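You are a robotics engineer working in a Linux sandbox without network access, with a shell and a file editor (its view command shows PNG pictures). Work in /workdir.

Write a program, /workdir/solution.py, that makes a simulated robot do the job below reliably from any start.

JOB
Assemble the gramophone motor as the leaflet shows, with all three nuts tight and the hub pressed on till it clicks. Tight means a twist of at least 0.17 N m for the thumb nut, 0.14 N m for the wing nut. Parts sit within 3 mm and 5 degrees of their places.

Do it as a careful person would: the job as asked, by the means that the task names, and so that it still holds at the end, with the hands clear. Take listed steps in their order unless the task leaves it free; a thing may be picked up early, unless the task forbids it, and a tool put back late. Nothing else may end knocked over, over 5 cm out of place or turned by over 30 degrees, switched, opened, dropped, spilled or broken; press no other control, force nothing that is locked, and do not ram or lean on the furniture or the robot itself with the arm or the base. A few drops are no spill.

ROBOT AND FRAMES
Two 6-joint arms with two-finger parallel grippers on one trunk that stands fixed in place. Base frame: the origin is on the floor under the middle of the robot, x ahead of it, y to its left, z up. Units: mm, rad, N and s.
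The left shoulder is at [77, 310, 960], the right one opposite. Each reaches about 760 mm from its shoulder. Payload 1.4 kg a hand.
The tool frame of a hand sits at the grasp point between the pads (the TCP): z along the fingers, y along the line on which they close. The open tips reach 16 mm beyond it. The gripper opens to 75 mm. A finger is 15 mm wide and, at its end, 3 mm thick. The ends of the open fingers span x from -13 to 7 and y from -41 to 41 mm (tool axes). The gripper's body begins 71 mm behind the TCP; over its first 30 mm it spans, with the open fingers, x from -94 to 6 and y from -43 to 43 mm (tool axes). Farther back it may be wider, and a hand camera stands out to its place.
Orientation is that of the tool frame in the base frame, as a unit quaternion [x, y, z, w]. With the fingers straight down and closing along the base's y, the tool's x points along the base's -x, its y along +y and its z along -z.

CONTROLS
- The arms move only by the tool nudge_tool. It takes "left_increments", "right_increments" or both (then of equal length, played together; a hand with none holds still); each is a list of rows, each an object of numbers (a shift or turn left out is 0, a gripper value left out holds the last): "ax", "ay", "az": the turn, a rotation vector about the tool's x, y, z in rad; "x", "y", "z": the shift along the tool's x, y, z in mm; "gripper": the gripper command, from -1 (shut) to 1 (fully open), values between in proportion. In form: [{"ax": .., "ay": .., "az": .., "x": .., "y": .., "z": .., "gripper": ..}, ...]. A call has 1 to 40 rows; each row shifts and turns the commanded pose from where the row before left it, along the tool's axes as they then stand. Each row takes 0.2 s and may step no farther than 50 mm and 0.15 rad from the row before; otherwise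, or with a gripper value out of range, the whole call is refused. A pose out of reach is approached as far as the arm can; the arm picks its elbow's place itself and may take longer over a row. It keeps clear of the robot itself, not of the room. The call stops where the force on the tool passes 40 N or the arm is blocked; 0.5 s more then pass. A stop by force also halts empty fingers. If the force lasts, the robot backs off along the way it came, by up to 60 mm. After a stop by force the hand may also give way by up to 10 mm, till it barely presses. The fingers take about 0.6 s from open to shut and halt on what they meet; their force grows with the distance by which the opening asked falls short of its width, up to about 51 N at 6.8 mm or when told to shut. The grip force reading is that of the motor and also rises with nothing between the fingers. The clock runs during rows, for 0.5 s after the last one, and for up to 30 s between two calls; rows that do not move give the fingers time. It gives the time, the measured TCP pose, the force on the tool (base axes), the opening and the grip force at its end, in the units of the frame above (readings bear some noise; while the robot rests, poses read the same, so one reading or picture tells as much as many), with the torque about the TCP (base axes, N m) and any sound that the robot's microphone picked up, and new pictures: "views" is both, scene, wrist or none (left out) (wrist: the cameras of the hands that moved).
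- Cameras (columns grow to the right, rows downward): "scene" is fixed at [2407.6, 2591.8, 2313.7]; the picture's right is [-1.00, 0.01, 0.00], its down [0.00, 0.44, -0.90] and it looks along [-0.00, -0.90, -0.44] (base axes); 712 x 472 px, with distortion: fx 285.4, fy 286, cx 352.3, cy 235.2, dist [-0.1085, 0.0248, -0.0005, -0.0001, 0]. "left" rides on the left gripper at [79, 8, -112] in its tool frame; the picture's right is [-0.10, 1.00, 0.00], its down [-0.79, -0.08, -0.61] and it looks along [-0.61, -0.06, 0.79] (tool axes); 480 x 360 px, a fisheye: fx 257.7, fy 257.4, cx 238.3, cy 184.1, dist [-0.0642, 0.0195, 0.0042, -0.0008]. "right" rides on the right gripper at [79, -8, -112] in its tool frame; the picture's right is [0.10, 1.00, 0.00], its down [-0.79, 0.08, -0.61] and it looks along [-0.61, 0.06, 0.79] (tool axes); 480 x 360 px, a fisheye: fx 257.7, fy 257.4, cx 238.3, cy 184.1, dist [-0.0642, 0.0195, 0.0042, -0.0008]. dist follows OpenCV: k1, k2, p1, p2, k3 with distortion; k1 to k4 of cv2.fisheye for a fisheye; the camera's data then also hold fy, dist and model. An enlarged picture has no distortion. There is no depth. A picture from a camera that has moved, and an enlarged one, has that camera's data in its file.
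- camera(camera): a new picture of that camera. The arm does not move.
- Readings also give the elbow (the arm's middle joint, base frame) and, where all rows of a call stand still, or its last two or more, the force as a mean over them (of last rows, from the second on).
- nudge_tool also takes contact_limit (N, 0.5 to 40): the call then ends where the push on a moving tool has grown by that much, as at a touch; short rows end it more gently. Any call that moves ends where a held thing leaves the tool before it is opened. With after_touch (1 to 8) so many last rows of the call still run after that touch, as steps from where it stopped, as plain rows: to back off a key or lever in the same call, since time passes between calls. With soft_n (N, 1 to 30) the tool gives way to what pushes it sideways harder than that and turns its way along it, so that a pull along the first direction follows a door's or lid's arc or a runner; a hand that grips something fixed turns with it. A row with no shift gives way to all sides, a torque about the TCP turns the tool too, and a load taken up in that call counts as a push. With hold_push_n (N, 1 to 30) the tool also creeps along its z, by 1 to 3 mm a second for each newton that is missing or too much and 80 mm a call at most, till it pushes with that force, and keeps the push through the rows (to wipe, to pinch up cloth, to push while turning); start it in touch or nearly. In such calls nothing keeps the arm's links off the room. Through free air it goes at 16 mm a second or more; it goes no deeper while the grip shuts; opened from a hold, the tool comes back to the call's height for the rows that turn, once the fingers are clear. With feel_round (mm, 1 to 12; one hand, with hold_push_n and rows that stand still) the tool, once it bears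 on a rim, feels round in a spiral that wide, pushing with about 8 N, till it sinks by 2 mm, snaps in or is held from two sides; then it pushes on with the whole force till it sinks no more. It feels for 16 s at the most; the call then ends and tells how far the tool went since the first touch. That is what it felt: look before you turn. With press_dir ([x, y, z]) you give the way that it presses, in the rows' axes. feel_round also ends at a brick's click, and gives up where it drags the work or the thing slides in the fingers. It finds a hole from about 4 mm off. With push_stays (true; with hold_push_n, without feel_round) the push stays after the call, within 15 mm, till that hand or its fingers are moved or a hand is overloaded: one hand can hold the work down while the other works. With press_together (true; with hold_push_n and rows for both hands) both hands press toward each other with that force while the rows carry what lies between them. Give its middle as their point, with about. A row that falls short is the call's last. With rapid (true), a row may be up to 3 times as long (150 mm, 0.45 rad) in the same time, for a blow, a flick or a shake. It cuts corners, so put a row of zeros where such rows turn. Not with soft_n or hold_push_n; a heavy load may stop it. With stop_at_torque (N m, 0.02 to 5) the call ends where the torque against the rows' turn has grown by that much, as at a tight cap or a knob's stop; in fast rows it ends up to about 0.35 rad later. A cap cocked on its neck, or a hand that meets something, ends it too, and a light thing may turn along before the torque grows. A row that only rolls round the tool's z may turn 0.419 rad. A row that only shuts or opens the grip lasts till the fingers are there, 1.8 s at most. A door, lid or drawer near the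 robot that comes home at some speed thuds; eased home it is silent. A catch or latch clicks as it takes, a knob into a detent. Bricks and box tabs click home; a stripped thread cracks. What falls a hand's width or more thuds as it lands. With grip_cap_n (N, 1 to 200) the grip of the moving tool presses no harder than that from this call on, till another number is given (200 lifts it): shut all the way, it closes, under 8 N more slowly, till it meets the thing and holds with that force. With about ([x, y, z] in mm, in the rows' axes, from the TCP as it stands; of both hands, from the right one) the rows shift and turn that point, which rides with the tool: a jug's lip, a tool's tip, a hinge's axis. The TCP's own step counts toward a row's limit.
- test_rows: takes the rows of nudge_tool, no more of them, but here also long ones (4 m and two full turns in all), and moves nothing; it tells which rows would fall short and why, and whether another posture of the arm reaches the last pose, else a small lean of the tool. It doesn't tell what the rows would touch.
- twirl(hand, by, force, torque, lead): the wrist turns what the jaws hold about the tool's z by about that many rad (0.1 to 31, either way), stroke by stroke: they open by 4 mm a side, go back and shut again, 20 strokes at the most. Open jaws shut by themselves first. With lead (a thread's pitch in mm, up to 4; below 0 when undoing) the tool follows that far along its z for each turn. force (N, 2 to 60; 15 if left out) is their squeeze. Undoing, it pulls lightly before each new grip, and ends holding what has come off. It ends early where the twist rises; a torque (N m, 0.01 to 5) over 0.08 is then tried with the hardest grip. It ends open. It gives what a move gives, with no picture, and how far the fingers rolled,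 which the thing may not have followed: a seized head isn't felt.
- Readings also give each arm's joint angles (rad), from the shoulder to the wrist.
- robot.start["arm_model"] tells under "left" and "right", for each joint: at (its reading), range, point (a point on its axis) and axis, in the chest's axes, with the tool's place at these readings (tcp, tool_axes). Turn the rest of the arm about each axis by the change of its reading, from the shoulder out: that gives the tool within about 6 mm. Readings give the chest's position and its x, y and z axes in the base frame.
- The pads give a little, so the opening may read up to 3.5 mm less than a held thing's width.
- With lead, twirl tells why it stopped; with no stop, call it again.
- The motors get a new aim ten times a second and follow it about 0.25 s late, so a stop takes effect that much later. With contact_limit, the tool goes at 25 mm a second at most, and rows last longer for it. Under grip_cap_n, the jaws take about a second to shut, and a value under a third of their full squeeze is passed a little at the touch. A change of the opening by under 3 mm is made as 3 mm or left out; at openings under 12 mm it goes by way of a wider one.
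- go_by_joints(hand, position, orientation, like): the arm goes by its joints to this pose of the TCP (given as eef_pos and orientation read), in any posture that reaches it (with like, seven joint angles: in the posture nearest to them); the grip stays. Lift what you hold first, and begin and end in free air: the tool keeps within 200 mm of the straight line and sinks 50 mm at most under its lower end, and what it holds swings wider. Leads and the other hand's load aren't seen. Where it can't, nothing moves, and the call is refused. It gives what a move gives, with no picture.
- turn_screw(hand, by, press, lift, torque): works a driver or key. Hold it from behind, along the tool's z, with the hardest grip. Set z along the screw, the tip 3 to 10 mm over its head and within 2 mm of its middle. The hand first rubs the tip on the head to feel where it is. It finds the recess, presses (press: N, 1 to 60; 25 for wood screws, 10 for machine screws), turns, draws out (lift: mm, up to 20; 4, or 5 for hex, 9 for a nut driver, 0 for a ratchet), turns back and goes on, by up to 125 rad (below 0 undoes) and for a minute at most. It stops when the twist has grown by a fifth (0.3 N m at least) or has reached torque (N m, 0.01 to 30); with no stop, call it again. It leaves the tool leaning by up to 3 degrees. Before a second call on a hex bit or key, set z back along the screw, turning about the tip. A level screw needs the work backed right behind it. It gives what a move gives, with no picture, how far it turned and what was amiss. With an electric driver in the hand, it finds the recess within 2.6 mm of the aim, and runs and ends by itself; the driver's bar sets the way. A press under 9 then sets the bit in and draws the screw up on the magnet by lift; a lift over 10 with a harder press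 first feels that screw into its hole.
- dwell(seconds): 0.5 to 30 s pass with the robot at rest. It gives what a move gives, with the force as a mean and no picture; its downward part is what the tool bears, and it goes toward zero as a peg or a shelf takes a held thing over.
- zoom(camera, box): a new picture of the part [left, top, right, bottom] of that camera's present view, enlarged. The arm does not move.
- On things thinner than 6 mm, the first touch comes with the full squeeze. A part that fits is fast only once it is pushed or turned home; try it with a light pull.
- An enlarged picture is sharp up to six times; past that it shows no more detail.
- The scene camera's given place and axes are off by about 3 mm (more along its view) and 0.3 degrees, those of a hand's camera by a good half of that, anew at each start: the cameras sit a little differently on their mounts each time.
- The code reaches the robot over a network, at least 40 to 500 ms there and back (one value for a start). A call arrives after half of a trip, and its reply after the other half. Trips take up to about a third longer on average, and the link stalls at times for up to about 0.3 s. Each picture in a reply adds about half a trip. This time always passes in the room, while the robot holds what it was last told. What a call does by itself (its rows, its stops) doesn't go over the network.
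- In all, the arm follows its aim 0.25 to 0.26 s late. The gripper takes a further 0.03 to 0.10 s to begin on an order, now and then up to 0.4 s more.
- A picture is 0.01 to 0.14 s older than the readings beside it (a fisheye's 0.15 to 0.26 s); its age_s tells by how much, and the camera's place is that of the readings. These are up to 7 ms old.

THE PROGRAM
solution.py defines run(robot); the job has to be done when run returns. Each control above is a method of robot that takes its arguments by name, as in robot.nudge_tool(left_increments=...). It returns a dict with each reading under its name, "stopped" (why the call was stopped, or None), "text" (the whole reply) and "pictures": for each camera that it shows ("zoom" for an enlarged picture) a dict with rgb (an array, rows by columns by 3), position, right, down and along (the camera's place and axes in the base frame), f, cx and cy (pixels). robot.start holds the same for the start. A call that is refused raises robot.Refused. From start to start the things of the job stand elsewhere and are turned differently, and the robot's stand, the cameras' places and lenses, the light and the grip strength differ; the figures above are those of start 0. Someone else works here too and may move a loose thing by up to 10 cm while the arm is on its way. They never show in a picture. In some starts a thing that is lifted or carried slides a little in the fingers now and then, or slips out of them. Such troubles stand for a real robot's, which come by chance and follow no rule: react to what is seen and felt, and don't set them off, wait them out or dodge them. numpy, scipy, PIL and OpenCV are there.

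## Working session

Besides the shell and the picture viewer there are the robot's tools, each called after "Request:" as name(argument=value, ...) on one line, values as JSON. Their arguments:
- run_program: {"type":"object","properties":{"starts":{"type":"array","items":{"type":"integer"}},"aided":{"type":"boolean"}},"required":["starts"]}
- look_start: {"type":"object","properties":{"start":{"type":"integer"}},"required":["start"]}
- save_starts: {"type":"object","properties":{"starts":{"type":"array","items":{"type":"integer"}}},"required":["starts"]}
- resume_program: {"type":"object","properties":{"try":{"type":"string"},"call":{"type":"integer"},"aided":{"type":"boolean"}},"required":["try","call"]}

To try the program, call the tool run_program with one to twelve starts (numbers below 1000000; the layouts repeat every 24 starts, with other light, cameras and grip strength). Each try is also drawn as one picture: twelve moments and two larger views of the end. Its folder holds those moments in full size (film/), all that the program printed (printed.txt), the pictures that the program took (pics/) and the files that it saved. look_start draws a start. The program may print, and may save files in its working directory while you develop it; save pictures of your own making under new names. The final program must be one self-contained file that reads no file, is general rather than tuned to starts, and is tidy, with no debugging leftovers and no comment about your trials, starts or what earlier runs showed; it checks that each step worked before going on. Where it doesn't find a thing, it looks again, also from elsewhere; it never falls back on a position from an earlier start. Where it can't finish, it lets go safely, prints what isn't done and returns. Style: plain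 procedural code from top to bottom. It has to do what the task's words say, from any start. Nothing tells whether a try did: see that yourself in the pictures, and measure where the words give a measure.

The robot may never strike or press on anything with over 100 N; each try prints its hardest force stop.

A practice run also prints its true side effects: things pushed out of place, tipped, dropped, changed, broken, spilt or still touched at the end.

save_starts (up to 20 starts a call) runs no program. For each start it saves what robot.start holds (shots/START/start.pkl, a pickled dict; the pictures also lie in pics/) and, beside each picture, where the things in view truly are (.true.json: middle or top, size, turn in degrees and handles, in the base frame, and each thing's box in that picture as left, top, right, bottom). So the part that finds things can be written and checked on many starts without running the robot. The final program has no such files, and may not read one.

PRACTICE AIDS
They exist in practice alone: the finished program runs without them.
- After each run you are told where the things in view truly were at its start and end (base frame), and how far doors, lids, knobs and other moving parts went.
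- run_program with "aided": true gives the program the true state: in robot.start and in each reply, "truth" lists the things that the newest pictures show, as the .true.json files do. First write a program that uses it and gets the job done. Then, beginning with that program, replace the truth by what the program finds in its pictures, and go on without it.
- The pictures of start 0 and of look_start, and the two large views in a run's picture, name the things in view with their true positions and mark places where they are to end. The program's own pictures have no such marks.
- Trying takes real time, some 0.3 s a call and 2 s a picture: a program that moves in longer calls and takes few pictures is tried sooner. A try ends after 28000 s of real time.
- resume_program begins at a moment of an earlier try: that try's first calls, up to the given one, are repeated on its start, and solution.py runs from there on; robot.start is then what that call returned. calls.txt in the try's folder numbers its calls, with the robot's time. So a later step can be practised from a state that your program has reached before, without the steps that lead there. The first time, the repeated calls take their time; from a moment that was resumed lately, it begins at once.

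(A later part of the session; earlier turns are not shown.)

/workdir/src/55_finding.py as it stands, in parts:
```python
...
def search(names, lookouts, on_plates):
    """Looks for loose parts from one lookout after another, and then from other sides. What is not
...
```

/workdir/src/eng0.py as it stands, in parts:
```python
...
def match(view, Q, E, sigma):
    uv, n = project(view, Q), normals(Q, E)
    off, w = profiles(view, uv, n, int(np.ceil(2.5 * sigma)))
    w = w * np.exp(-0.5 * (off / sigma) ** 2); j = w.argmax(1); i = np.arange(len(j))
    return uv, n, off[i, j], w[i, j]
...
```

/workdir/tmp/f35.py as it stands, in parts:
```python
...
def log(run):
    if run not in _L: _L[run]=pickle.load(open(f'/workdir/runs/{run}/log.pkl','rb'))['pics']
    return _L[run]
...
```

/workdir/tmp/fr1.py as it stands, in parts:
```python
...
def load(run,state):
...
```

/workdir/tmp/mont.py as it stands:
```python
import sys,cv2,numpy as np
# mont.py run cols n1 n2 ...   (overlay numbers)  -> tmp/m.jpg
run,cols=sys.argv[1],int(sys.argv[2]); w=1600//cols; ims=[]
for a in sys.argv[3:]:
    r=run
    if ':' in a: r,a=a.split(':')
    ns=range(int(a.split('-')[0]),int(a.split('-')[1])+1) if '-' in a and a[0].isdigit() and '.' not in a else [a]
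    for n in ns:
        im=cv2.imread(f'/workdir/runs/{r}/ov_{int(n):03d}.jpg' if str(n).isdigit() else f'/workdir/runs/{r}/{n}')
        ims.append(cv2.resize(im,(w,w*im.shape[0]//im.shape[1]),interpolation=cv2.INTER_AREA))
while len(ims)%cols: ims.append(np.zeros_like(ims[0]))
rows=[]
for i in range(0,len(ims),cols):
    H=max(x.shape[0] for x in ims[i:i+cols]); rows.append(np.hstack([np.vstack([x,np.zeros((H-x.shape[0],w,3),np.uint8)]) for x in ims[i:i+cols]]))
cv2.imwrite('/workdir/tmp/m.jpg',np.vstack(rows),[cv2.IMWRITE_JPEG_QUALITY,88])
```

```bash
cd /workdir && tmp/g 039_start107 441 520 "." 175 | grep -v "steer drop" | head -70; grep -n "pawl" runs/039_start107/printed.txt | head -3 | cut -c1-220
```

```text
[441] ov137 HEIGHT right thumb nut 0.0 score 0.52 [-0.4 -100.1 92.9] head -34 tilt 0 d [0. 0. 0.] yaw 162.0 tilt 0
[441] checkpoint right thumb nut
[441] PLAN pawl left cost 4.4 leans 0 0 from [-97.66 182.06 5.1 ] to SEAT
[443] travel left miss [-1.4 0.7 -2.2 -0.2 0.1 -0.1] gap 46.1 
[444] ov138 id left -> True (pawl merit 0.77 score 0.77 [-97.3 182.5 4.6] head -4 tilt 1 d [0. 1. 0.] yaw 100.0 tilt 0)
[446] ov139 refit left pawl score 0.69/256 moved [0.2 1. -0.4 0.4 -0.5 0.1] [-97.1 183.5 4.3] head -4 tilt 2 d [0. 0. 1.] yaw 100.0 tilt 0
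[452] took pawl True gap 24.8 grip force 56.0
[453] travel left miss [-0. -1.3 0.1 -0.1 -0.4 -0.6] gap 24.8 weight 0.5
[454] ov140 held pawl True score 0.59 moved [-3.3 0.2 4.8 0.1 5.1 -0.2] gap 24.8 [1.9 23.4 110.6] head 168 tilt 5 d [2. 3. 4.] yaw -89.0 tilt 1
[455] ov141 bed_offset left score 0.71/755 moved [0.4 -0.1 0.7 0.1 0.1 0.1] 
[457] ov142 bed_offset left score 0.70/776 moved [0.6 1.4 -0.1 -0. 0. 0.2] 
[460] touch_down True goal [5.91 31.49 107.52]
[463] wiggled z 111.9 slack 15.2
[465] wiggled z 111.6 slack 21.9
[467] wiggled z 111.3 slack 28.7
[467] lowered, height 3.8
[469] travel left miss [0.2 0.8 -1.4 -0.3 -0. 0. ] gap 24.8 weight -0.2
[470] ov143 held pawl True score 0.60 moved [-0. -0. 0. -0. -0. -0.2] gap 24.8 [3.2 24.8 117.4] head 167 tilt 0 d [2. 2. 5.] yaw -90.0 tilt 4
[471] ov144 bed_offset left score 0.69/822 moved [0.4 0.3 0.4 0. 0.1 0.1] 
[473] ov145 bed_offset left score 0.69/769 moved [0.7 0.9 0.2 -0. 0. 0.1] 
[477] touch_down True goal [6.08 31.41 107.66]
[480] wiggled z 111.9 slack 15.0
[482] wiggled z 111.5 slack 21.8
[484] wiggled z 111.0 slack 28.1
[484] lowered, height 3.3
[488] ov146 bed_offset left score 0.73/889 moved [2.5 1.5 1.1 0. 0.1 0.3] 
[489] ov147 HEIGHT pawl None score 0.15 [3.7 24.7 91.1] head 168 tilt 0 d [1. 12. -0.] yaw 1.0 tilt 90
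[489] FIND pawl [10.9 23.5 86. ]
[490] travel left miss [2.9 2.3 1.8 -0. -0.4 0.4] gap 74.9 
[491] ov148 id left -> True (pawl merit 0.46 score 0.51 [4.8 37.7 88.5] head -8 tilt 89 d [0. -1. 2.] yaw 1.0 tilt 90)
[492] travel left miss [0.2 0.1 -0.3 -0.1 -0.2 0. ] gap 74.9 
[493] ov149 id left -> True (pawl merit 0.47 score 0.65 [15.3 39.7 91.9] head 1 tilt 90 d [-10. -3. -1.] yaw 1.0 tilt 90)
[494] travel left miss [-0. -1.2 1.8 -0.2 0.1 -0.3] gap 74.9 
[495] ov150 spots [(168, 308), (72, 184), (194, 202), (-48, 116), (-18, 188), (-48, -132)]
[496] ov151 id left -> True (pawl merit 0.19 score 0.25 [178.5 315. -0.8] head 9 tilt 35 d [-174. -278. 92.] yaw 1.0 tilt 90)
[497] ov152 id left -> False (pawl merit 0.02 score 0.24 [69.4 197.3 4.4] head -107 tilt 180 d [-64. -160. 87.] yaw 1.0 tilt 90)
[498] ov153 id left -> False (pawl merit 0.07 score 0.31 [199.3 209.8 -1.9] head -152 tilt 118 d [-194. -173. 93.] yaw 1.0 tilt 90)
[499] ov154 id left -> False (pawl merit 0.11 score 0.15 [-42.2 118.4 18.5] head 168 tilt 0 d [47. -81. 72.] yaw 1.0 tilt 90)
[500] ov155 id left -> False (pawl merit 0.15 score 0.21 [-26.2 182.3 12. ] head -37 tilt 114 d [31. -145. 79.] yaw 1.0 tilt 90)
[501] ov156 id left -> False (pawl merit -0.30 score 0.20 [-63.5 -100.7 10.4] head -88 tilt 95 d [69. 138. 81.] yaw 1.0 tilt 90)
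[502] travel left miss [-2.3 0. -5.2 0.2 0.3 0.1] gap 74.9 
[503] ov157 id left -> False (pawl merit -0.03 score 0.22 [178.3 328.2 -4.2] head 121 tilt 90 d [-173. -291. 95.] yaw 1.0 tilt 90)
[504] travel left miss [1.2 -1. 3.7 -0.3 -0.1 -0.3] gap 74.9 
[505] ov158 spots [(68, 190), (-48, 118), (-14, 190)]
[506] ov159 id left -> False (pawl merit 0.04 score 0.19 [65.4 197.8 6.2] head -99 tilt 0 d [-60. -161. 85.] yaw 1.0 tilt 90)
[507] ov160 id left -> True (pawl merit 0.18 score 0.20 [-60.7 97.3 14. ] head 87 tilt 91 d [66. -60. 77.] yaw 1.0 tilt 90)
[508] ov161 id left -> True (pawl merit 0.20 score 0.28 [-21.9 190.3 10.4] head -155 tilt 74 d [27. -153. 81.] yaw 1.0 tilt 90)
[509] travel left miss [-0.4 -2.6 -1.7 -0.2 0.2 0.1] gap 74.9 
[510] ov162 id left -> True (pawl merit 0.16 score 0.19 [-10. 188.6 13.5] head -2 tilt 180 d [15. -152. 78.] yaw 1.0 tilt 90)
[511] travel left miss [1.6 -0.6 0.5 -0. -0. 0. ] gap 74.9 
[512] ov163 id left -> True (pawl merit 0.62 score 0.71 [-43.9 115.4 17.9] head 1 tilt 91 d [49. -78. 73.] yaw 1.0 tilt 90)
[512] PLAN pawl right cost 21.2 leans 35 30 from [-43.86 115.35 19.4 ] to [-87. -282. 4.] head 10 tilt 90 
[514] travel right miss [-0.8 2.4 -5.1 0.1 -0. -0.2] gap 29.3 
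[515] ov164 id right -> False (pawl merit -0.39 score 0.56 [-54.9 113.8 18.4] head -2 tilt 90 d [60. -77. 73.] yaw 1.0 tilt 90)
[515] FIND pawl [-43.86 115.35 19.4 ]
[517] travel left miss [-0.3 2.8 0.3 -0.1 0.7 -0.1] gap 74.9 
[518] ov165 stand bridge rest True score 0.61 [7.1 267.9 5. ] head -0 tilt 0 d [3. 0. 0.] yaw -90.0 tilt 0
[519] travel left miss [-0.9 0.9 2.5 -0.1 -0.5 -0.3] gap 74.9 
[520] ov166 spots [(166, 314), (-48, 116), (54, 114), (-48, -130), (-14, 188)]
70:[77 t=378 r=1619/547]   ov42 identify left ['pawl', 'wing nut'] [204. 220.   0.] -> False (pawl merit 0.01 score 0.31 [206.6 230.1  -8.7] head -23 tilt 87 TRUE [-97. 184.   5.] d [-304.  -46.   14.] yaw 100.0 tilt 0)
71:[78 t=378 r=1655/561]   ov43 identify left ['pawl', 'wing nut'] [178. 284.   0.] -> False (pawl merit -0.09 score 0.26 [178.6 280.1  -0.3] head -161 tilt 123 TRUE [-97. 184.   5.] d [-276.  -96.    5.] yaw 100.0 tilt 
72:[79 t=378 r=1692/576]   ov44 identify left ['pawl', 'wing nut'] [180. 250.   0.] -> False (pawl merit 0.01 score 0.30 [194.8 235.   -9.3] head 159 tilt 89 TRUE [-97. 184.   5.] d [-292.  -51.   14.] yaw 100.0 tilt 0)
```

```bash
cd /workdir && python3 tmp/mont.py 039_start107 4 139 140 143 147 148 149 163 164; tmp/f 039_start107 446 488 150 | grep -E "steer|touch"
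```

```text
[447 t=1107] steer drop 0.0 miss [2.1 0.2 -0.3 -0. -0.1 -0.1] z 19.1 slack 1.3 Fz -0.2
[448 t=1108] steer drop 0.0 miss [1.5 -1. -0.2 0.1 -0.2 0.2] z 18.9 slack 1.4 Fz -0.2
[449 t=1109] steer drop 0.0 miss [0. -0.2 0.2 -0.1 -0.2 0.2] z 18.5 slack 1.2 Fz 1.2
[450 t=1110] steer drop 2.5 miss [-0.5 -0.1 2.8 -0.1 0.2 0.2] z 15.9 slack 3.7 Fz 2.6
[456 t=1123] steer drop 0.0 miss [1.9 1.8 3.9 -1.1 0.2 0. ] z 123.7 slack -3.6 Fz -1.6
[458 t=1125] steer drop 4.0 miss [0.4 0.7 5.4 -0.4 0.2 -0. ] z 119.6 slack -3.5 Fz 0.9
[459 t=1126] steer drop 0.3 miss [0.6 -0.2 0.4 -0.4 0. 0. ] z 119.3 slack -3.6 Fz 0.3
[460 t=1128] steer drop 4.4 miss [2.7 -0.2 5. 0. -0.6 -0. ] z 114.3 slack 1.2 Fz -0.9
[460 t=1128] touch_down True goal [5.91 31.49 107.52]
[472 t=1149] steer drop 0.0 miss [1.5 -0.9 4. -0.3 -0.4 -0.2] z 123.4 slack -4.2 Fz 0.2
[474 t=1151] steer drop 2.0 miss [1. 1.2 0.2 0.2 -0. 0.3] z 122.9 slack -2.4 Fz 0.1
[475 t=1152] steer drop 1.8 miss [0.8 -0.3 3.7 0.3 -0.1 0.2] z 119.3 slack -4.3 Fz 0.4
[476 t=1153] steer drop 0.3 miss [0.3 -0.3 -1.4 0.3 0.1 -0.1] z 120.7 slack -2.6 Fz -0.1
[477 t=1155] steer drop 5.7 miss [1.5 -1.5 7.9 -0.4 -0.4 -0.1] z 112.8 slack 0.4 Fz -0.6
[477 t=1155] touch_down True goal [6.08 31.41 107.66]
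```

View /workdir/tmp/m.jpg

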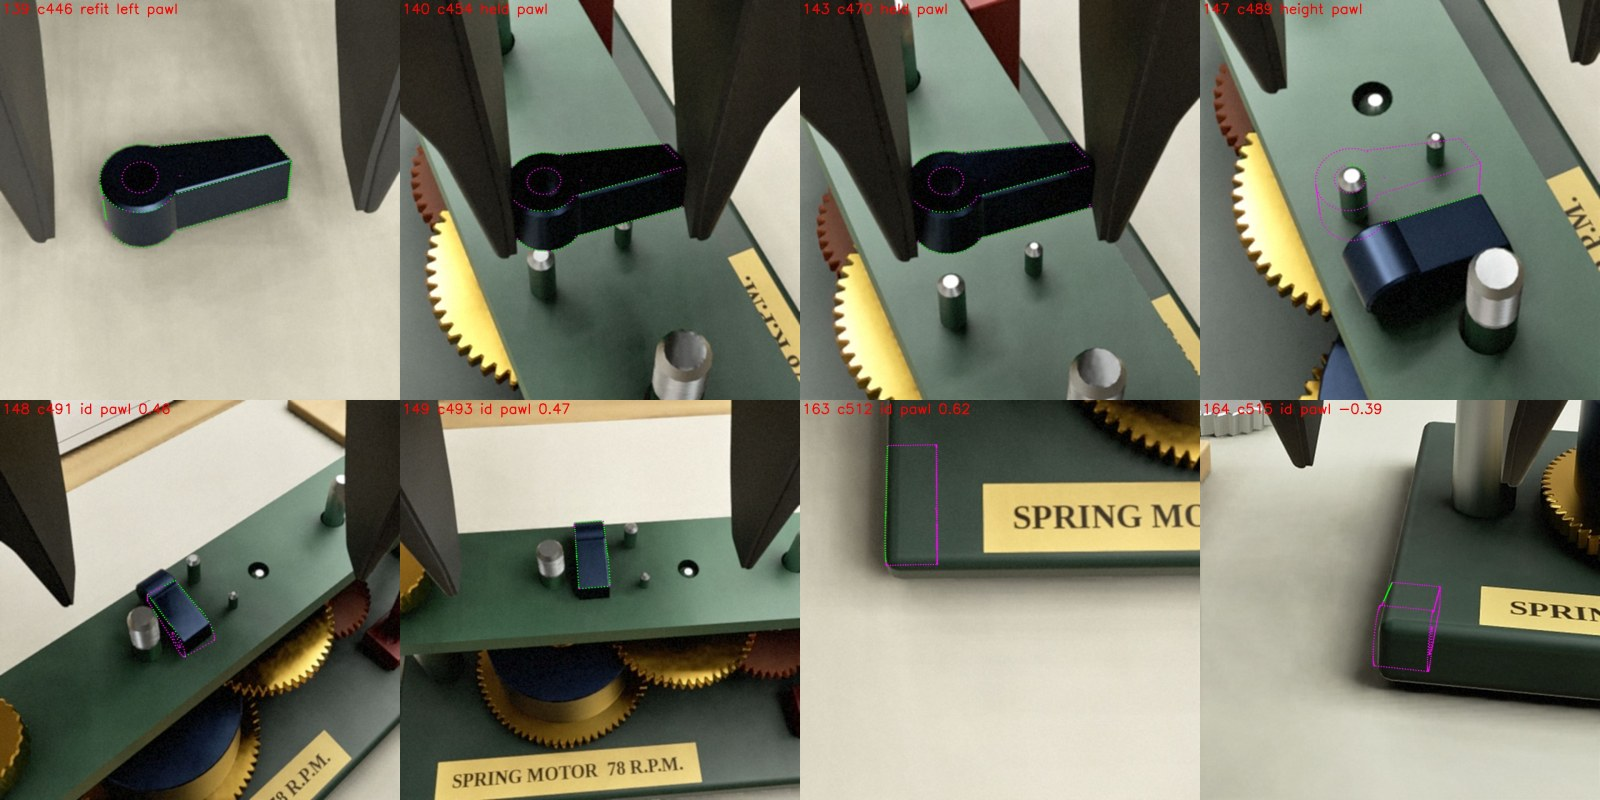

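```bash
cd /workdir && grep -n "checkpoint" runs/039_start97/printed.txt | tail -1 | cut -c1-80; a=$(grep "checkpoint governor" runs/039_start97/printed.txt | sed 's/\[\([0-9]*\).*/\1/'); tmp/g 039_start97 $a $((a+32)) "." 185 | head -48
```

```text
182:[199 t=493 r=2025/942] checkpoint governor
[199] ov81 HEIGHT governor -0.1 score 0.63 [-0.3 -59.5 46.9] head 75 tilt 0 d [0. 1. 0.] yaw -15.0 tilt 0
[199] checkpoint governor
[199] PLAN brake right cost 2.4 leans 25 25 from [33.54 -326.35 38.5 ] to SEAT
[200] travel right miss [-0.6 -1.2 1.2 -0.1 -0. -0.4] gap 33.9 
[201] ov82 refit right brake score 0.78/892 moved [-0.3 1.6 2.6 0.6 -0.7 0.1] [33.2 -324.7 41.1] head -0 tilt 1 d [-1. -0. -3.] yaw -90.0 tilt 0
[203] ov83 refit right brake score 0.80/889 moved [-0.1 2. -1.1 0.1 -0.5 0.5] [33.2 -322.8 40. ] head 0 tilt 1 d [-1. -2. -2.] yaw -90.0 tilt 0
[204] steer drop 0.0 miss [-2.7 1.7 -3.6 0.2 0.3 0.3] z 65.9 slack 3.4 Fz -0.3
[205] steer drop 0.0 miss [-0.2 0.1 0.1 0.1 0.2 0.3] z 62.2 slack 2.6 Fz 0.7
[208] STOPPED stopped in row 1 (right hand): the held thing left the tool
[210] FIND brake [33.91 -322.54 81.95]
[211] travel right miss [0.5 -0.2 -1.8 -0.2 0.4 0.2] gap 74.8 
[212] ov84 stand peg board True score 0.73 [65.6 -258.6 15.2] head -0 tilt 0 d [-1. -1. -0.] yaw -90.0 tilt 0
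[213] travel right miss [0.5 -1.1 0.1 -0.2 0.2 0. ] gap 74.8 
[214] ov85 spots [(38, -334), (34, -304), (72, -324), (-50, -108), (56, -108)]
[215] ov86 id right -> True (brake merit 0.72 score 0.73 [33.5 -320.2 39.4] head 7 tilt 0 d [-1. -1. -1.] yaw -83.0 tilt 0)
[215] AFTER SLIP brake False
[215] PLAN brake right cost 2.4 leans 25 25 from [33.46 -320.21 38.37] to SEAT
[216] travel right miss [0.7 -0.2 2.4 0. -0.7 0. ] gap 33.3 
[217] ov87 id right -> True (brake merit 0.44 score 0.46 [53.3 -314.9 17.3] head 17 tilt 84 d [-21. -6. 21.] yaw -83.0 tilt 0)
[217] took brake False gap 33.3 grip force 0.0
[217] PLAN brake right cost 7.3 leans 6 6 from [53.32 -314.86 17.31] to [-75. -228. 9.2] head -90 tilt 84 
[218] travel right miss [-0.6 0.2 -1.6 -0.1 0.1 0.2] gap 33.3 
[219] ov88 id right -> True (brake merit 0.78 score 0.79 [34.2 -318.6 39.5] head 7 tilt 1 d [-2. -2. -1.] yaw -83.0 tilt 0)
[219] took brake False gap 33.3 grip force 0.1
[219] PLAN brake right cost 2.4 leans 25 25 from [34.16 -318.62 38.46] to SEAT
[220] travel right miss [-0.5 -0.3 1.5 0.2 -0.5 -0.2] gap 33.3 
[221] ov89 id right -> True (brake merit 0.45 score 0.47 [53.1 -314.9 17. ] head 18 tilt 84 d [-21. -6. 21.] yaw -83.0 tilt 0)
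[221] took brake False gap 33.3 grip force 0.0
[221] PLAN brake right cost 7.3 leans 11 11 from [53.13 -314.93 17.02] to [-75. -228. 9.2] head -90 tilt 84 
[222] travel right miss [1. 2.6 -1.6 -0.1 0.3 0.2] gap 33.3 
[223] ov90 id right -> True (brake merit 0.80 score 0.80 [35.1 -319.2 39.6] head 8 tilt 1 d [-3. -2. -2.] yaw -83.0 tilt 0)
[223] took brake False gap 33.3 grip force 0.0
[223] PLAN brake right cost 2.4 leans 26 25 from [35.06 -319.15 38.56] to SEAT
[224] travel right miss [-0.7 -0.3 2.1 0.4 -0.1 -0. ] gap 33.3 
[225] ov91 id right -> True (brake merit 0.27 score 0.29 [54.2 -315. 18.9] head 13 tilt 94 d [-22. -6. 19.] yaw -83.0 tilt 0)
[225] took brake False gap 33.3 grip force 0.1
[225] PLAN brake right cost 16.6 leans 16 17 from [54.19 -314.99 18.38] to [-99. 36. 10.2] head 120 tilt 93 
[226] travel right miss [-0.6 1.4 -0.9 -0.1 0.4 0.3] gap 33.3 
[227] ov92 id right -> True (brake merit 0.33 score 0.34 [33. -318.9 36.5] head 15 tilt 1 d [-1. -2. 1.] yaw -83.0 tilt 0)
[227] took brake False gap 33.3 grip force 0.1
[227] PLAN brake right cost 2.4 leans 25 25 from [32.99 -318.85 38.05] to SEAT
[228] travel right miss [-2. 0.2 1.8 -0.1 -0.2 -0.3] gap 33.3 
[229] ov93 id right -> True (brake merit 0.42 score 0.45 [49.6 -310.8 16.5] head 28 tilt 83 d [-18. -10. 21.] yaw -83.0 tilt 0)
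[229] took brake False gap 33.3 grip force 0.1
[229] PLAN brake right cost 7.3 leans 7 6 from [49.6 -310.83 18.04] to [-75. -228. 9.2] head -90 tilt 84 
[230] travel right miss [1.4 1.6 -1.1 -0.3 0.1 -0. ] gap 33.3 
[231] ov94 id right -> True (brake merit 0.77 score 0.77 [34.2 -318.8 39.3] head 8 tilt 1 d [-2. -2. -1.] yaw -83.0 tilt 0)
[231] took brake False gap 33.3 grip force 0.0
```

```bash
cd /workdir && grep -h "HEIGHT wing" runs/039_start104/printed.txt runs/039_start99/printed.txt| cut -c1-220; grep -B3 -A1 "SKIPPED" runs/039_start104/printed.txt | cut -c1-200; grep -B4 -A3 "STOPPED.*force" runs/039_start113/printed.txt runs/039_start103/printed.txt -h | sed 's/ r=[0-9/]*//; s/  */ /g' | cut -c1-170
```

```text
[516 t=1040 r=4145/2944]   ov163 HEIGHT wing nut 8.1 score 0.55 [ -0.3  50.3 112.6] head 46 tilt 0 TRUE [  0.  50. 113.] d [ 0. -0.  0.] yaw 136.0 tilt 0
[563 t=1140 r=4636/3425]   ov179 HEIGHT wing nut 4.8 score 0.60 [  0.4  50.  109.3] head 45 tilt 0 TRUE [  0.  50. 105.] d [-0. -0. -4.] yaw 135.0 tilt 0
[475 t=990 r=3702/2743]   ov152 HEIGHT wing nut 8.0 score 0.57 [ -0.3  50.5 112.5] head 48 tilt 0 TRUE [  0.  50. 113.] d [ 0. -0.  1.] yaw 138.0 tilt 0
[525 t=1105 r=4319/3349]   ov169 HEIGHT wing nut 2.3 score 0.62 [  1.8  49.7 106.8] head 47 tilt 0 TRUE [  0.  50. 105.] d [-2.  0. -2.] yaw 137.0 tilt 0
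[558 t=1136 r=4621/3414]     swing to 21 at 80 gap 0.0/40.8 grip 50.9 stop True miss [ 0.8  1.1  0.3  0.5 -0.1  0.1] Tz -0.03 Fz 0.1 lead [ 1.4 -0.1 -1.1]
[562 t=1140 r=4632/3424]   ov178 bed_offset left score 0.68/904 moved [-1.2 -0.4 -3.   0.   0.3  0. ] 
[563 t=1140 r=4636/3425]   ov179 HEIGHT wing nut 4.8 score 0.60 [  0.4  50.  109.3] head 45 tilt 0 TRUE [  0.  50. 105.] d [-0. -0. -4.] yaw 135.0 tilt 0
SKIPPED wing nut the wing nut is tight, but not seen on its seat
[563 t=1140 r=4637/3425] PLAN hub left cost 2.3 leans 36 35 from [156.81 102.15  16.18] to SEAT
[442 t=1082] steer drop 0.0 miss [-0.2 1.8 -8.1 1. -0. 0.1] z 15.2 slack 11.9 Fz 13.4
[443 t=1084] steer drop 0.0 miss [-0.3 2. -7.8 0.9 0. 0.5] z 14.8 slack 18.0 Fz 21.9
[444 t=1085] steer drop 0.0 miss [-0.6 1.8 -7.4 0.9 -0.3 0.3] z 14.5 slack 23.9 Fz 29.0
[445 t=1086] steer drop 0.0 miss [ 1.2 2.7 -4.9 1. -0.5 0.4] z 12.0 slack 27.3 Fz 33.4
[446 t=1086] STOPPED stopped in row 4 (right hand): the force on the tool passed its limit at 44 N (the readings are from after the stop); the commanded pose is now the m
[446 t=1088] steer drop 2.5 miss [ 2.6 6.9 -9.6 2. -0.6 0.8] z 16.6 slack -0.0 Fz 2.7
[450 t=1093] took pawl False gap 24.9 grip force 0.1
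[450 t=1093] PLAN pawl right cost 7.7 leans 11 10 from [-155.87 -154.34 -6.58] to [-99. 63. 5.] head 90 tilt 0 
--
[463 t=1142] took pawl False gap 24.9 grip force 0.0
[463 t=1142] PLAN pawl right cost 8.4 leans 36 30 from [-153.75 -157.76 -6.72] to [-99. 63. 5.] head 90 tilt 0 
[464 t=1174] travel right miss [-2.7 -2.4 3.2 -0.7 0.5 -0.1] gap 30.9 
[465 t=1174] ov145 identify right ['pawl'] [-153.75 -157.76 -6.72] -> True (pawl merit 0.43 score 0.57 [-152.6 -159.4 -6.3] head 54 tilt 0 TRUE [-151. -159. -7.] d [ 2. 0
[466 t=1174] STOPPED stopped in row 5 (right hand): the force on the tool passed its limit at 40 N (the readings are from after the stop); the commanded pose is now the m
[467 t=1183] ov146 refit right pawl score 0.58/228 moved [-0.1 1.7 0.3 -0.1 -0.1 0.1] [-152.7 -157.7 -6. ] head 54 tilt 0 TRUE [-151. -159. -7.] d [ 2. -1. -1.] yaw 158.0
[468 t=1184] steer drop 0.0 miss [ 4.5 1.7 -0.1 -0.3 -0.6 -0. ] z 8.9 slack -0.6 Fz 0.3
[469 t=1186] steer drop 0.0 miss [ 4.4 0.6 0.9 -0.1 -1. 0. ] z 7.8 slack -1.5 Fz 0.9
--
[394 t=1029] ov126 identify left ['pawl'] [-147.61 38.97 -7.67] -> True (pawl merit 0.44 score 0.54 [-146.6 37.2 -8.7] head -87 tilt 93 TRUE [-146. 36. -7.] d [ 1. -1. 2.
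[396 t=1038] ov127 refit left pawl score 0.54/157 moved [ 1.4 1.2 0.1 -0.1 -0.4 0.4] [-145.1 38.4 -8.6] head -86 tilt 93 TRUE [-146. 36. -7.] d [-1. -2. 2.] yaw 92.0 tilt
[397 t=1039] steer drop 0.0 miss [ 1. 1. -0.1 0. -0.2 0.3] z 7.0 slack -0.0 Fz 2.4
[398 t=1041] steer drop 2.5 miss [ 1.4 1. 0.5 -0. 0.1 0.4] z 6.4 slack 6.6 Fz 5.4
[399 t=1041] STOPPED stopped in row 1 (left hand): the force on the tool passed its limit at 42 N (the readings are from after the stop); the commanded pose is now the me
[402 t=1046] took pawl False gap 40.0 grip force 0.0
[402 t=1046] PLAN pawl NONE [-145.1 38.4 -8.6] head -86 tilt 93 TRUE [-145. 33. -7.] d [ 0. -5. 2.] yaw 90.0 tilt 90
[403 t=1052] travel left miss [ 0.8 0.6 -1.2 0.8 -0. 0.4] gap 75.0 
--
[408 t=1091] ov130 refit left pawl score 0.73/114 moved [ 0.9 1. -0.7 -0.2 -0. 0.9] [-144.5 35. -9.6] head -88 tilt 92 TRUE [-145. 33. -7.] d [-1. -2. 3.] yaw 90.0 tilt 9
[409 t=1093] steer drop 0.0 miss [ 1.2 0.1 -1.2 -0.1 -0.1 0.5] z 7.2 slack 1.8 Fz 0.1
[410 t=1094] steer drop 0.0 miss [ 0.2 0.4 -0.6 -0.1 -0.1 0.2] z 6.6 slack 2.2 Fz 0.5
[411 t=1095] steer drop 2.5 miss [ 0.4 0.7 -0.2 -0.1 0.1 -0.1] z 6.2 slack 9.6 Fz 5.5
[413 t=1096] STOPPED stopped in row 1 (left hand): the force on the tool passed its limit at 53 N (the readings are from after the stop); the commanded pose is now the me
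[416 t=1102] FIND pawl [-142.07 36.27 -4.01]
[417 t=1106] travel left miss [-0.4 -0.1 3. 0. -0.8 0.5] gap 75.0 
[418 t=1106] ov131 spots [(-174, 34), (-48, 122), (-14, 194), (54, 120), (110, 122)]
```

```bash
cd /workdir && python3 tmp/mont.py 039_start97 3 86 87 88 && cp tmp/m.jpg tmp/m1.jpg && python3 tmp/mont.py 039_start104 3 163 178 179 && python3 -c "
import cv2,numpy as np
a,b=cv2.imread('tmp/m1.jpg'),cv2.imread('tmp/m.jpg'); cv2.imwrite('tmp/m2.jpg',np.vstack([a,b]))"; ls runs/039_start97/pics 2>/dev/null | head -3; ls pics | head; cat tmp/t40.py
```

```text
exec(open('/workdir/tmp/f35.py').read())
run,name=sys.argv[1],sys.argv[2]
ims=[]
for call in map(int,sys.argv[3:]):
    view=load(run,call); th=job.things[name]; spot=[s for c,s,o in ids(run) if c==call][0]
    _r=rested; R=[]
    def rested(*a):
        r=_r(*a); R.extend(r); 
        for x in r: x.m0=x.merit
        return r
    r=recognise(view,[name],spot); rested=_r
    print(call,'last',middle_of(th.solid,th.pose).round(0))
    for x in sorted(R,key=lambda x:-x.score)[:4]: print(f'   merit {x.merit:.2f} ({x.m0:.2f}) sc {x.score:.2f}/{x.total:.0f} {x.middle.round(0)} t {angle_between(x.pose[:3,2],UP)/DEG:.0f} '+truth_of(view,name,x.middle))
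    v=without_others(view,[name],10); v.rgb=(view.rgb*(0.35+0.65*v.keep[...,None])).astype(np.uint8)
    ims.append(draw(v,[(th.solid,R[0].pose)],text=str(call)))
sheet(ims,len(ims),'tmp/m.jpg',500)
```

View /workdir/tmp/m2.jpg

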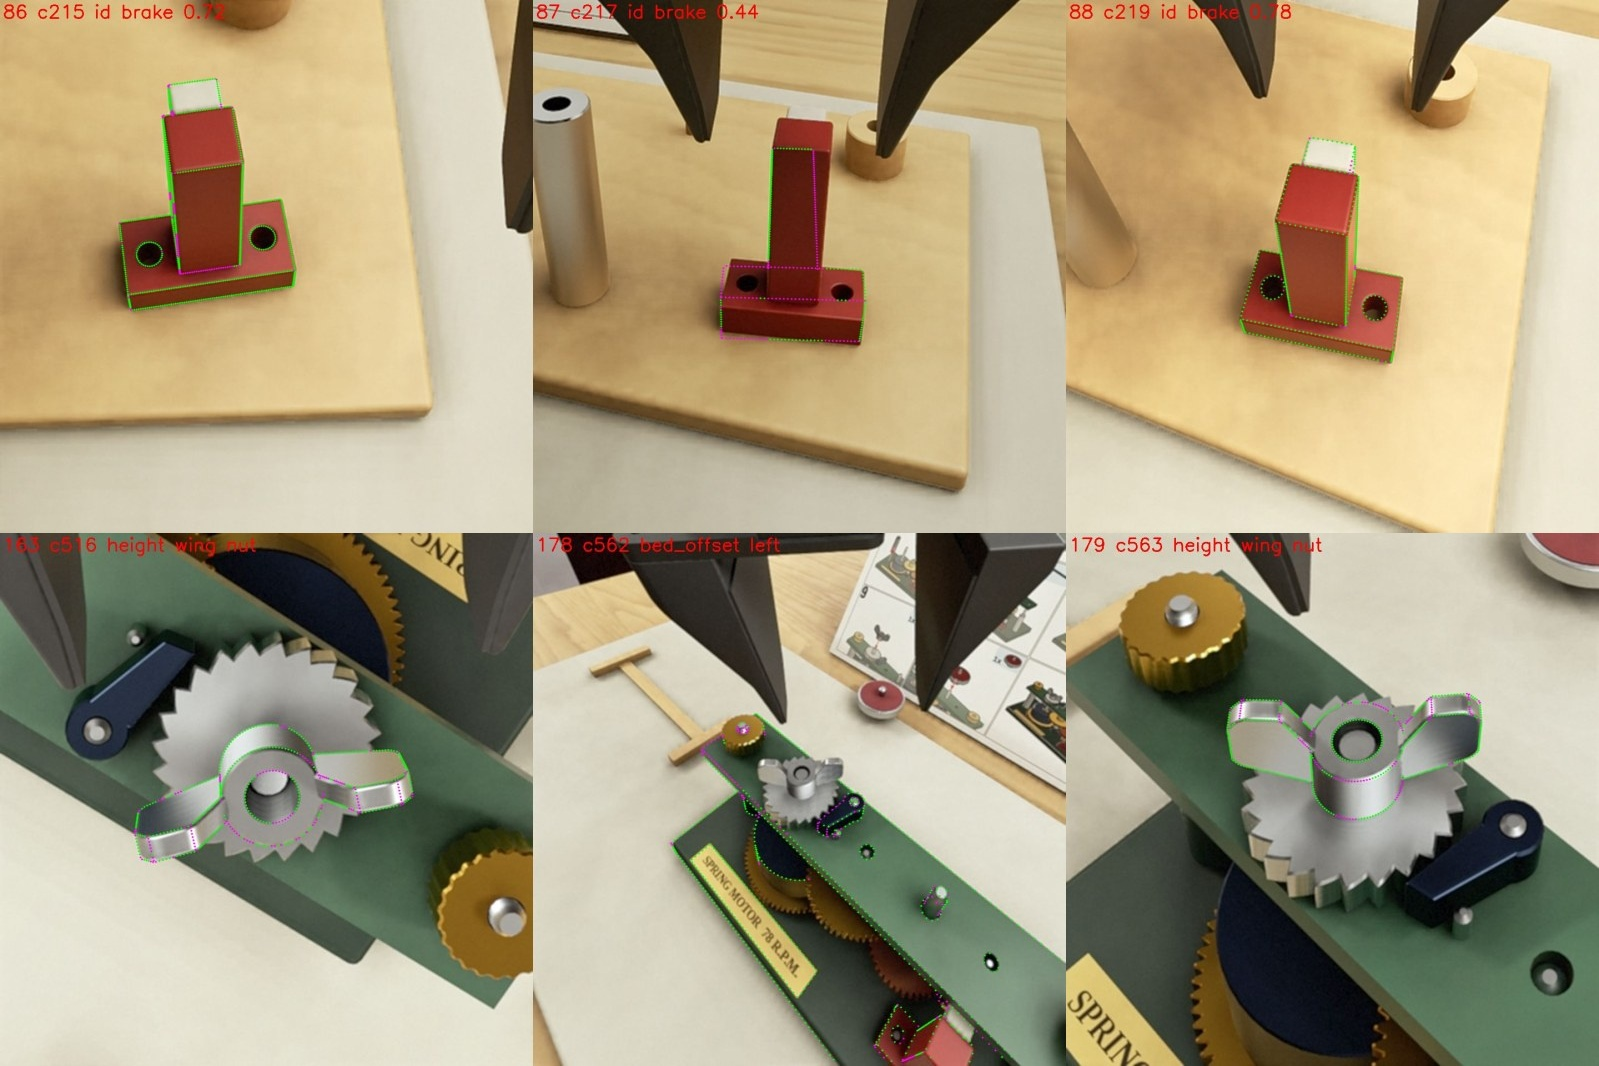

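```bash
cd /workdir && cat > tmp/dz.py <<'E'
import sys,re,glob,pickle,numpy as np,collections
np.set_printoptions(precision=1,suppress=True,linewidth=200)
num=lambda s: np.array([float(x) for x in s.split()])
R=collections.defaultdict(list); LOW=collections.defaultdict(list); FREE=[]
for run in sys.argv[1:]:
  for d in sorted(glob.glob(f'runs/{run}_start*')):
    L=open(d+'/printed.txt').read().split('\n'); P={p['call']:p for p in pickle.load(open(d+'/log.pkl','rb'))['pics']}
    name=None
    for i,l in enumerate(L):
        m=re.search(r'PLAN (.*?) (left|right) cost',l)
        if m: name=m[1]
        m=re.search(r'lowered, height (\S+)',l)
        if m: LOW[name].append(float(m[1]))
        m=re.match(r'\[(\d+) .* held (.*) True score (\S+) moved \[(.*?)\] gap \S+ \[(.*?)\].*TRUE \[(.*?)\]',l)
        if m:
            c=int(m[1]); p=num(m[5]); t=num(m[6]); ray=p-P[c]['camera'][:3,3]; ray/=np.linalg.norm(ray)
            mv=P[c]['tool'][:3,:3]@num(m[4])[:3]
            if np.linalg.norm(mv)>2: FREE.append((d[5:],c,m[2],round(mv@ray,1),round(np.linalg.norm(np.cross(mv,ray)),1),num(m[4])[4],'err along',round((t-p)@ray,1),'sc',m[3]))
            b=re.search(r'bed_offset \w+ score \S+ moved \[(.*?)\]',L[i+1])
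            if b and 'travel' in L[i-1] and np.linalg.norm(mv)<=2:
                o=num(b[1])[:3]; R[m[2]].append(((t-p)@ray,o@ray))
for n,v in R.items():
    v=np.array(v); print(f'{n:16}',len(v),*[f'g{g}: {np.mean(v[:,0]+g*v[:,1]):5.1f}±{np.std(v[:,0]+g*v[:,1]):.1f} max {abs(v[:,0]+g*v[:,1]).max():.1f} |' for g in (0,0.5,1)])
for n,v in LOW.items(): print(f'{n:16}',np.sort(v)[[0,len(v)//2]],np.sort(v)[-6:])
for f in sorted(FREE,key=lambda f:f[2]): print(*f)
E
python3 tmp/dz.py 037 038 039
```

```text
barrel           36 g0:   1.0±0.6 max 2.3 | g0.5:   0.7±0.5 max 1.8 | g1:   0.5±0.6 max 1.9 |
spindle          36 g0:   1.6±0.7 max 2.9 | g0.5:   1.1±0.6 max 2.1 | g1:   0.6±0.6 max 1.4 |
second wheel     35 g0:  -0.3±0.5 max 1.4 | g0.5:  -0.6±0.5 max 1.4 | g1:  -0.8±0.5 max 2.0 |
governor         35 g0:  -0.1±0.8 max 1.7 | g0.5:   0.1±0.7 max 1.8 | g1:   0.2±0.7 max 1.9 |
brake            35 g0:   2.0±0.9 max 5.8 | g0.5:   1.2±0.9 max 5.2 | g1:   0.5±0.9 max 4.5 |
left pillar      34 g0:  -0.6±0.8 max 2.0 | g0.5:  -0.2±0.8 max 1.8 | g1:   0.1±0.8 max 2.1 |
right pillar     28 g0:   1.6±0.6 max 3.0 | g0.5:   0.6±0.5 max 2.0 | g1:  -0.4±0.6 max 1.2 |
bridge           34 g0:   0.9±0.6 max 2.0 | g0.5:   0.7±0.6 max 2.1 | g1:   0.4±0.6 max 2.2 |
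left thumb nut   29 g0:   0.6±0.7 max 2.0 | g0.5:   0.4±0.7 max 1.5 | g1:   0.2±0.9 max 1.5 |
right thumb nut  34 g0:   1.1±0.7 max 2.8 | g0.5:   0.3±0.7 max 1.8 | g1:  -0.4±0.9 max 2.0 |
pawl             31 g0:  -0.2±1.4 max 5.3 | g0.5:  -0.8±1.3 max 5.6 | g1:  -1.4±1.2 max 5.9 |
ratchet          41 g0:   0.2±0.6 max 1.8 | g0.5:   0.1±0.6 max 1.4 | g1:   0.0±0.6 max 1.5 |
wing nut         33 g0:   0.0±0.9 max 1.9 | g0.5:  -0.8±0.8 max 2.5 | g1:  -1.5±0.8 max 3.3 |
hub              31 g0:  -0.1±0.6 max 1.3 | g0.5:  -0.8±0.5 max 2.0 | g1:  -1.4±0.6 max 2.8 |
barrel           [-1.8  0.4] [1.  1.1 1.2 1.2 1.5 1.5]
spindle          [-2.2 -0.2] [0.3 0.5 0.6 0.8 0.9 1.3]
second wheel     [-1.3 -0.2] [0.3 0.4 0.7 0.8 0.8 0.9]
governor         [-1.2  0. ] [0.6 0.6 0.6 0.7 1.1 1.2]
brake            [-0.8  0.3] [0.7 0.9 1.  1.  1.1 1.1]
left pillar      [-2.6  0.2] [0.8 0.8 1.  1.  1.  1.7]
right pillar     [-4.2 -0.5] [ 0.6  0.9  3.4 58.7 59.  60.8]
bridge           [-0.6  0.3] [1.2 1.2 1.3 1.3 1.5 5.6]
left thumb nut   [-1.4 -0.2] [0.5 0.8 0.9 1.  1.1 1.1]
right thumb nut  [-1.6 -0.5] [-0.   0.1  0.3  0.5  0.7  1.2]
pawl             [-2.  -0.6] [0.6 0.9 0.9 3.3 3.8 4.2]
ratchet          [-1.8  0. ] [3.8 5.  5.1 5.4 6.1 6.6]
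wing nut         [-5.2  0.3] [1.5 1.5 1.6 1.8 1.9 1.9]
hub              [-1.7 -0.7] [0.1 0.1 0.3 0.6 1.  1.4]
038_start76 204 brake 0.7 3.2 -6.7 err along 2.8 sc 0.55
038_start77 250 brake 2.6 0.5 0.3 err along -1.4 sc 0.64
038_start81 262 bridge 1.8 3.5 0.1 err along 0.7 sc 0.82
039_start112 161 governor 2.0 1.2 2.8 err along 1.0 sc 0.52
039_start118 551 hub -2.7 0.2 -1.1 err along -1.7 sc 0.52
038_start86 202 left pillar 4.9 1.3 6.7 err along 0.9 sc 0.65
038_start86 223 left pillar -2.8 0.4 -1.5 err along -0.1 sc 0.69
037_start56 254 left thumb nut 3.4 0.6 0.4 err along 1.2 sc 0.50
037_start56 269 left thumb nut -4.1 0.4 0.5 err along 3.3 sc 0.60
037_start57 303 left thumb nut 3.4 3.2 4.9 err along 1.3 sc 0.65
038_start78 301 left thumb nut -0.3 3.0 -1.6 err along -1.3 sc 0.41
038_start80 325 left thumb nut 2.8 0.3 -0.3 err along 2.1 sc 0.53
038_start81 301 left thumb nut 8.0 1.3 -2.1 err along 1.9 sc 0.58
039_start113 296 left thumb nut 2.1 1.5 -1.1 err along 0.8 sc 0.67
039_start115 309 left thumb nut 2.0 0.6 1.7 err along 1.1 sc 0.61
037_start51 397 pawl 3.0 0.3 -1.2 err along -3.9 sc 0.55
037_start63 393 pawl -4.0 1.4 1.5 err along 1.7 sc 0.56
038_start79 513 pawl -1.9 1.3 2.4 err along 0.9 sc 0.68
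038_start79 529 pawl 3.3 0.4 -2.5 err along -0.3 sc 0.80
038_start82 406 pawl 2.1 0.6 -1.9 err along -2.2 sc 0.57
038_start84 503 pawl 3.0 0.9 2.0 err along -5.1 sc 0.59
039_start107 454 pawl 5.8 0.5 5.1 err along -5.4 sc 0.59
039_start118 399 pawl 2.3 0.4 -2.6 err along -2.5 sc 0.79
039_start96 396 pawl -2.7 0.9 1.9 err along 1.1 sc 0.49
037_start66 236 right pillar 9.7 4.0 1.2 err along 6.3 sc 0.46
038_start80 257 right pillar 2.9 0.4 0.7 err along -1.0 sc 0.60
038_start84 336 right pillar 4.6 0.8 0.7 err along -2.8 sc 0.56
038_start86 244 right pillar 4.6 0.4 0.7 err along -4.2 sc 0.62
039_start104 218 right pillar 3.2 0.3 0.1 err along -1.9 sc 0.59
039_start118 214 right pillar -1.2 1.9 -0.9 err along 1.4 sc 0.58
039_start99 214 right pillar 3.0 0.1 0.8 err along -2.0 sc 0.60
037_start61 356 right thumb nut -2.2 1.6 1.8 err along 2.1 sc 0.53
039_start118 128 second wheel 0.4 2.7 0.1 err along 0.4 sc 0.38
037_start54 548 wing nut -3.1 1.5 0.3 err along -0.6 sc 0.60
037_start61 464 wing nut -2.2 1.2 -0.4 err along 1.6 sc 0.59
037_start68 462 wing nut -3.2 3.6 18.8 err along 0.1 sc 0.50
037_start69 477 wing nut -2.0 0.5 -1.1 err along 1.5 sc 0.66
038_start76 555 wing nut 0.5 2.5 -1.9 err along 1.8 sc 0.59
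038_start93 541 wing nut 4.3 0.8 -2.8 err along -4.3 sc 0.58
039_start107 1180 wing nut -4.6 0.8 -1.2 err along 3.4 sc 0.53
039_start107 1191 wing nut 2.4 0.2 -1.2 err along 1.2 sc 0.60
039_start118 478 wing nut -3.5 0.7 0.4 err along 1.1 sc 0.65
```

```bash
cd /workdir && cat > tmp/lo.py <<'E'
import sys,re,glob
for run in sys.argv[1:]:
  for d in sorted(glob.glob(f'runs/{run}_start*')):
    L=open(d+'/printed.txt').read().split('\n'); seq=[]; bad=False
    for l in L:
        c=l[1:].split(' ')[0]
        m=re.search(r'lowered, height (\S+)',l)
        if m: seq.append(f'{c}:L{m[1]}'); bad|=float(m[1])>2
        m=re.search(r'wiggled z (\S+)',l)
        if m: seq.append('w'+m[1])
        m=re.search(r'touch_down (\w)',l)
        if m: seq.append(m[1])
        m=re.search(r'HEIGHT \D*? (\S+) score.*TRUE (.*?) d .*yaw(.*)',l)
        if m: seq.append('H'+m[1]+re.sub(r'\s+',' ',m[2]+m[3]))
        if 'ASIDE' in l: seq.append('ASIDE')
        m=re.search(r'checkpoint (.*)',l)
        if m:
            if bad: print(d[5:],m[1],' '.join(seq)[:330])
            seq=[];bad=False
E
python3 tmp/lo.py 037 038 039
```

```text
037_start49 right pillar F T w129.6 w128.7 w124.9 287:L60.8 H-0.2[ 0. -100. 47.] -169.0 tilt 0
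037_start54 right pillar T w126.2 w124.6 w123.5 272:L59.0 H-0.7[ 0. -100. 47.] 160.0 tilt 0
037_start66 right pillar T w78.4 w78.4 w78.3 249:L3.4 H0.0[ 0. -101. 47.] -97.0 tilt 0
038_start76 ratchet T w111.5 w110.9 w110.0 526:L5.0 T 538:L1.7 H0.3[-1. 49. 90.] 121.0 tilt 0
038_start77 right pillar F F T w128.3 w125.9 w123.6 373:L58.7 H-1.2[ 0. -100. 47.] 172.0 tilt 0
038_start84 pawl T w114.2 w113.5 w113.0 517:L4.2 F F F F T 552:L0.9 H-0.4[ 4. 24. 91.] -90.0 tilt 0
038_start86 bridge T w97.0 w96.6 w96.3 293:L5.6 H0.5[ 0. 0. 87.] -90.0 tilt 0
039_start107 ratchet T w111.9 w111.6 w111.3 467:L3.8 T w111.9 w111.5 w111.0 484:L3.3 HNone[ 5. 37. 91.] 1.0 tilt 90 T w112.2 w111.4 w109.4 935:L6.6 T w112.5 w110.5 w109.6 952:L6.1 ASIDE T w109.4 w108.6 w108.1 984:L5.1 F F F F F T w115.1 w114.6 w113.5 1052:L5.4 ASIDE T w109.2 w108.5 w107.0 1098:L3.8 H5.5[ 0. 50. 96.] -137.0 tilt 7 T w111.8 w109.4 w10
```

```bash
cd /workdir && cat > tmp/ez.py <<'E'
import sys,re,glob,pickle,numpy as np,collections
np.set_printoptions(precision=1,suppress=True,linewidth=200)
R=collections.defaultdict(list)
for run in sys.argv[1:]:
  for d in sorted(glob.glob(f'runs/{run}_start*')):
    L=open(d+'/printed.txt').read().split('\n'); M=pickle.load(open(d+'/log.pkl','rb'))['moves']; I={m['call']:i for i,m in enumerate(M)}
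    for i,l in enumerate(L):
        m=re.search(r'PLAN (.*?) (left|right) cost',l)
        if m: name,h=m[1],m[2]
        m=re.match(r'\[(\d+) .*lowered, height (\S+)',l)
        if m and int(m[1])+1 in I and name!='hub':
            k=I[int(m[1])+1]
            if 'gripper' not in M[k+1]['args'][h+'_increments'][0]: continue
            dp=np.array(M[k]['rep'][h+'_eef_pos'])-M[k-1]['rep'][h+'_eef_pos']
            H=next(re.search(r'HEIGHT \D*? (\S+) score',x)[1] for x in L[i:] if 'HEIGHT' in x)
            R[name].append((round(float(np.hypot(*dp[:2])),1),round(float(dp[2]),1),H))
for n,v in R.items(): v.sort(); print(f'{n:16}',v[len(v)//2][0],' '.join(f'{a}/{b}/H{c}' for a,b,c in v[-7:]),'| dz',np.percentile([x[1] for x in v],[50,90,100]))
print([x for n in('wing nut','pawl') for x in R[n] if x[2] in('None','0.9')])
E
python3 tmp/ez.py 037 038 039
```

```text
barrel           0.4 0.8/-0.4/H0.6 0.9/-1.4/H-0.5 0.9/-1.0/H0.8 0.9/-0.2/H0.2 0.9/0.0/H1.0 1.1/-0.6/H0.3 1.2/-1.0/H0.2 | dz [-0.4  0.   0.4]
spindle          0.5 0.8/0.2/H0.2 0.8/0.4/H0.1 0.8/0.5/H-0.2 0.9/-0.2/H-1.1 0.9/0.0/H0.4 1.1/0.4/H0.7 1.3/0.3/H0.1 | dz [0.3 0.5 1. ]
second wheel     0.4 0.6/-1.1/H0.3 0.8/0.0/H0.1 0.9/-0.2/H0.1 1.1/-0.3/H-0.2 1.1/-0.3/H0.4 1.3/-1.1/H0.5 1.9/0.5/H-0.4 | dz [0.  0.5 0.7]
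governor         0.4 0.6/0.3/H-0.2 0.7/0.0/H-0.0 0.7/0.2/H-0.5 0.8/0.4/H-0.4 0.9/0.2/H-0.4 1.1/-0.2/H-0.2 1.2/1.0/H0.3 | dz [0.2 0.4 1. ]
brake            0.6 0.9/0.4/H-0.2 0.9/0.4/H0.1 0.9/1.2/H0.4 1.0/0.0/H0.0 1.1/0.6/H0.1 1.3/0.9/H0.3 1.5/0.5/H0.3 | dz [0.3 0.7 1.2]
left pillar      0.5 1.1/1.0/H0.1 1.3/0.9/H0.3 1.4/0.6/H-0.2 1.6/0.3/H0.2 2.0/0.9/H0.2 2.1/-0.6/H0.6 2.1/0.0/H0.6 | dz [0.4 0.8 1. ]
right pillar     0.5 1.0/0.1/H-0.3 1.0/0.3/H-0.5 1.0/1.1/H0.1 1.2/1.4/H-0.4 1.3/1.2/H-1.0 1.4/-0.2/H-0.4 1.5/1.3/H-0.1 | dz [0.3 1.4 7.6]
bridge           0.5 0.8/0.4/H-0.8 0.9/-0.6/H0.7 1.1/-0.6/H1.0 1.1/-0.4/H0.3 1.2/-0.2/H0.1 1.2/0.5/H0.3 1.5/-0.2/H1.1 | dz [0.1 0.5 1.2]
left thumb nut   0.4 0.8/0.2/H6.6 0.8/0.3/H5.9 0.9/0.2/H6.3 0.9/0.3/H6.3 0.9/0.7/H6.2 1.2/0.5/H6.1 2.0/0.2/H5.7 | dz [0.2 0.5 1.1]
right thumb nut  0.4 0.6/0.1/H5.7 0.7/0.2/H5.3 0.7/0.3/H5.7 0.9/0.8/H4.2 1.0/0.7/H5.4 1.1/0.9/H5.6 1.2/-0.1/H5.3 | dz [0.2 0.6 3.6]
pawl             0.6 0.9/0.4/H-1.0 1.0/3.9/HNone 1.2/0.3/H-0.9 1.4/-0.2/H-0.5 1.4/0.1/H-0.8 1.6/-1.8/H-0.7 1.7/0.7/H-1.5 | dz [0.2 0.7 3.9]
ratchet          0.6 1.0/0.2/H0.2 1.0/0.8/H-0.2 1.1/0.7/H0.9 1.2/2.1/H1.9 1.2/2.5/H5.5 1.3/1.2/H0.3 1.7/1.1/H0.1 | dz [0.5 1.5 2.5]
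wing nut         0.7 1.9/-0.1/HNone 2.1/-0.2/H8.1 2.3/0.8/H0.9 2.6/1.0/H7.9 2.7/0.1/H8.1 4.9/1.1/HNone 9.4/-0.3/HNone | dz [0.6 1.1 2.7]
[(0.4, 0.4, 'None'), (1.9, -0.1, 'None'), (2.3, 0.8, '0.9'), (4.9, 1.1, 'None'), (9.4, -0.3, 'None'), (1.0, 3.9, 'None')]
```

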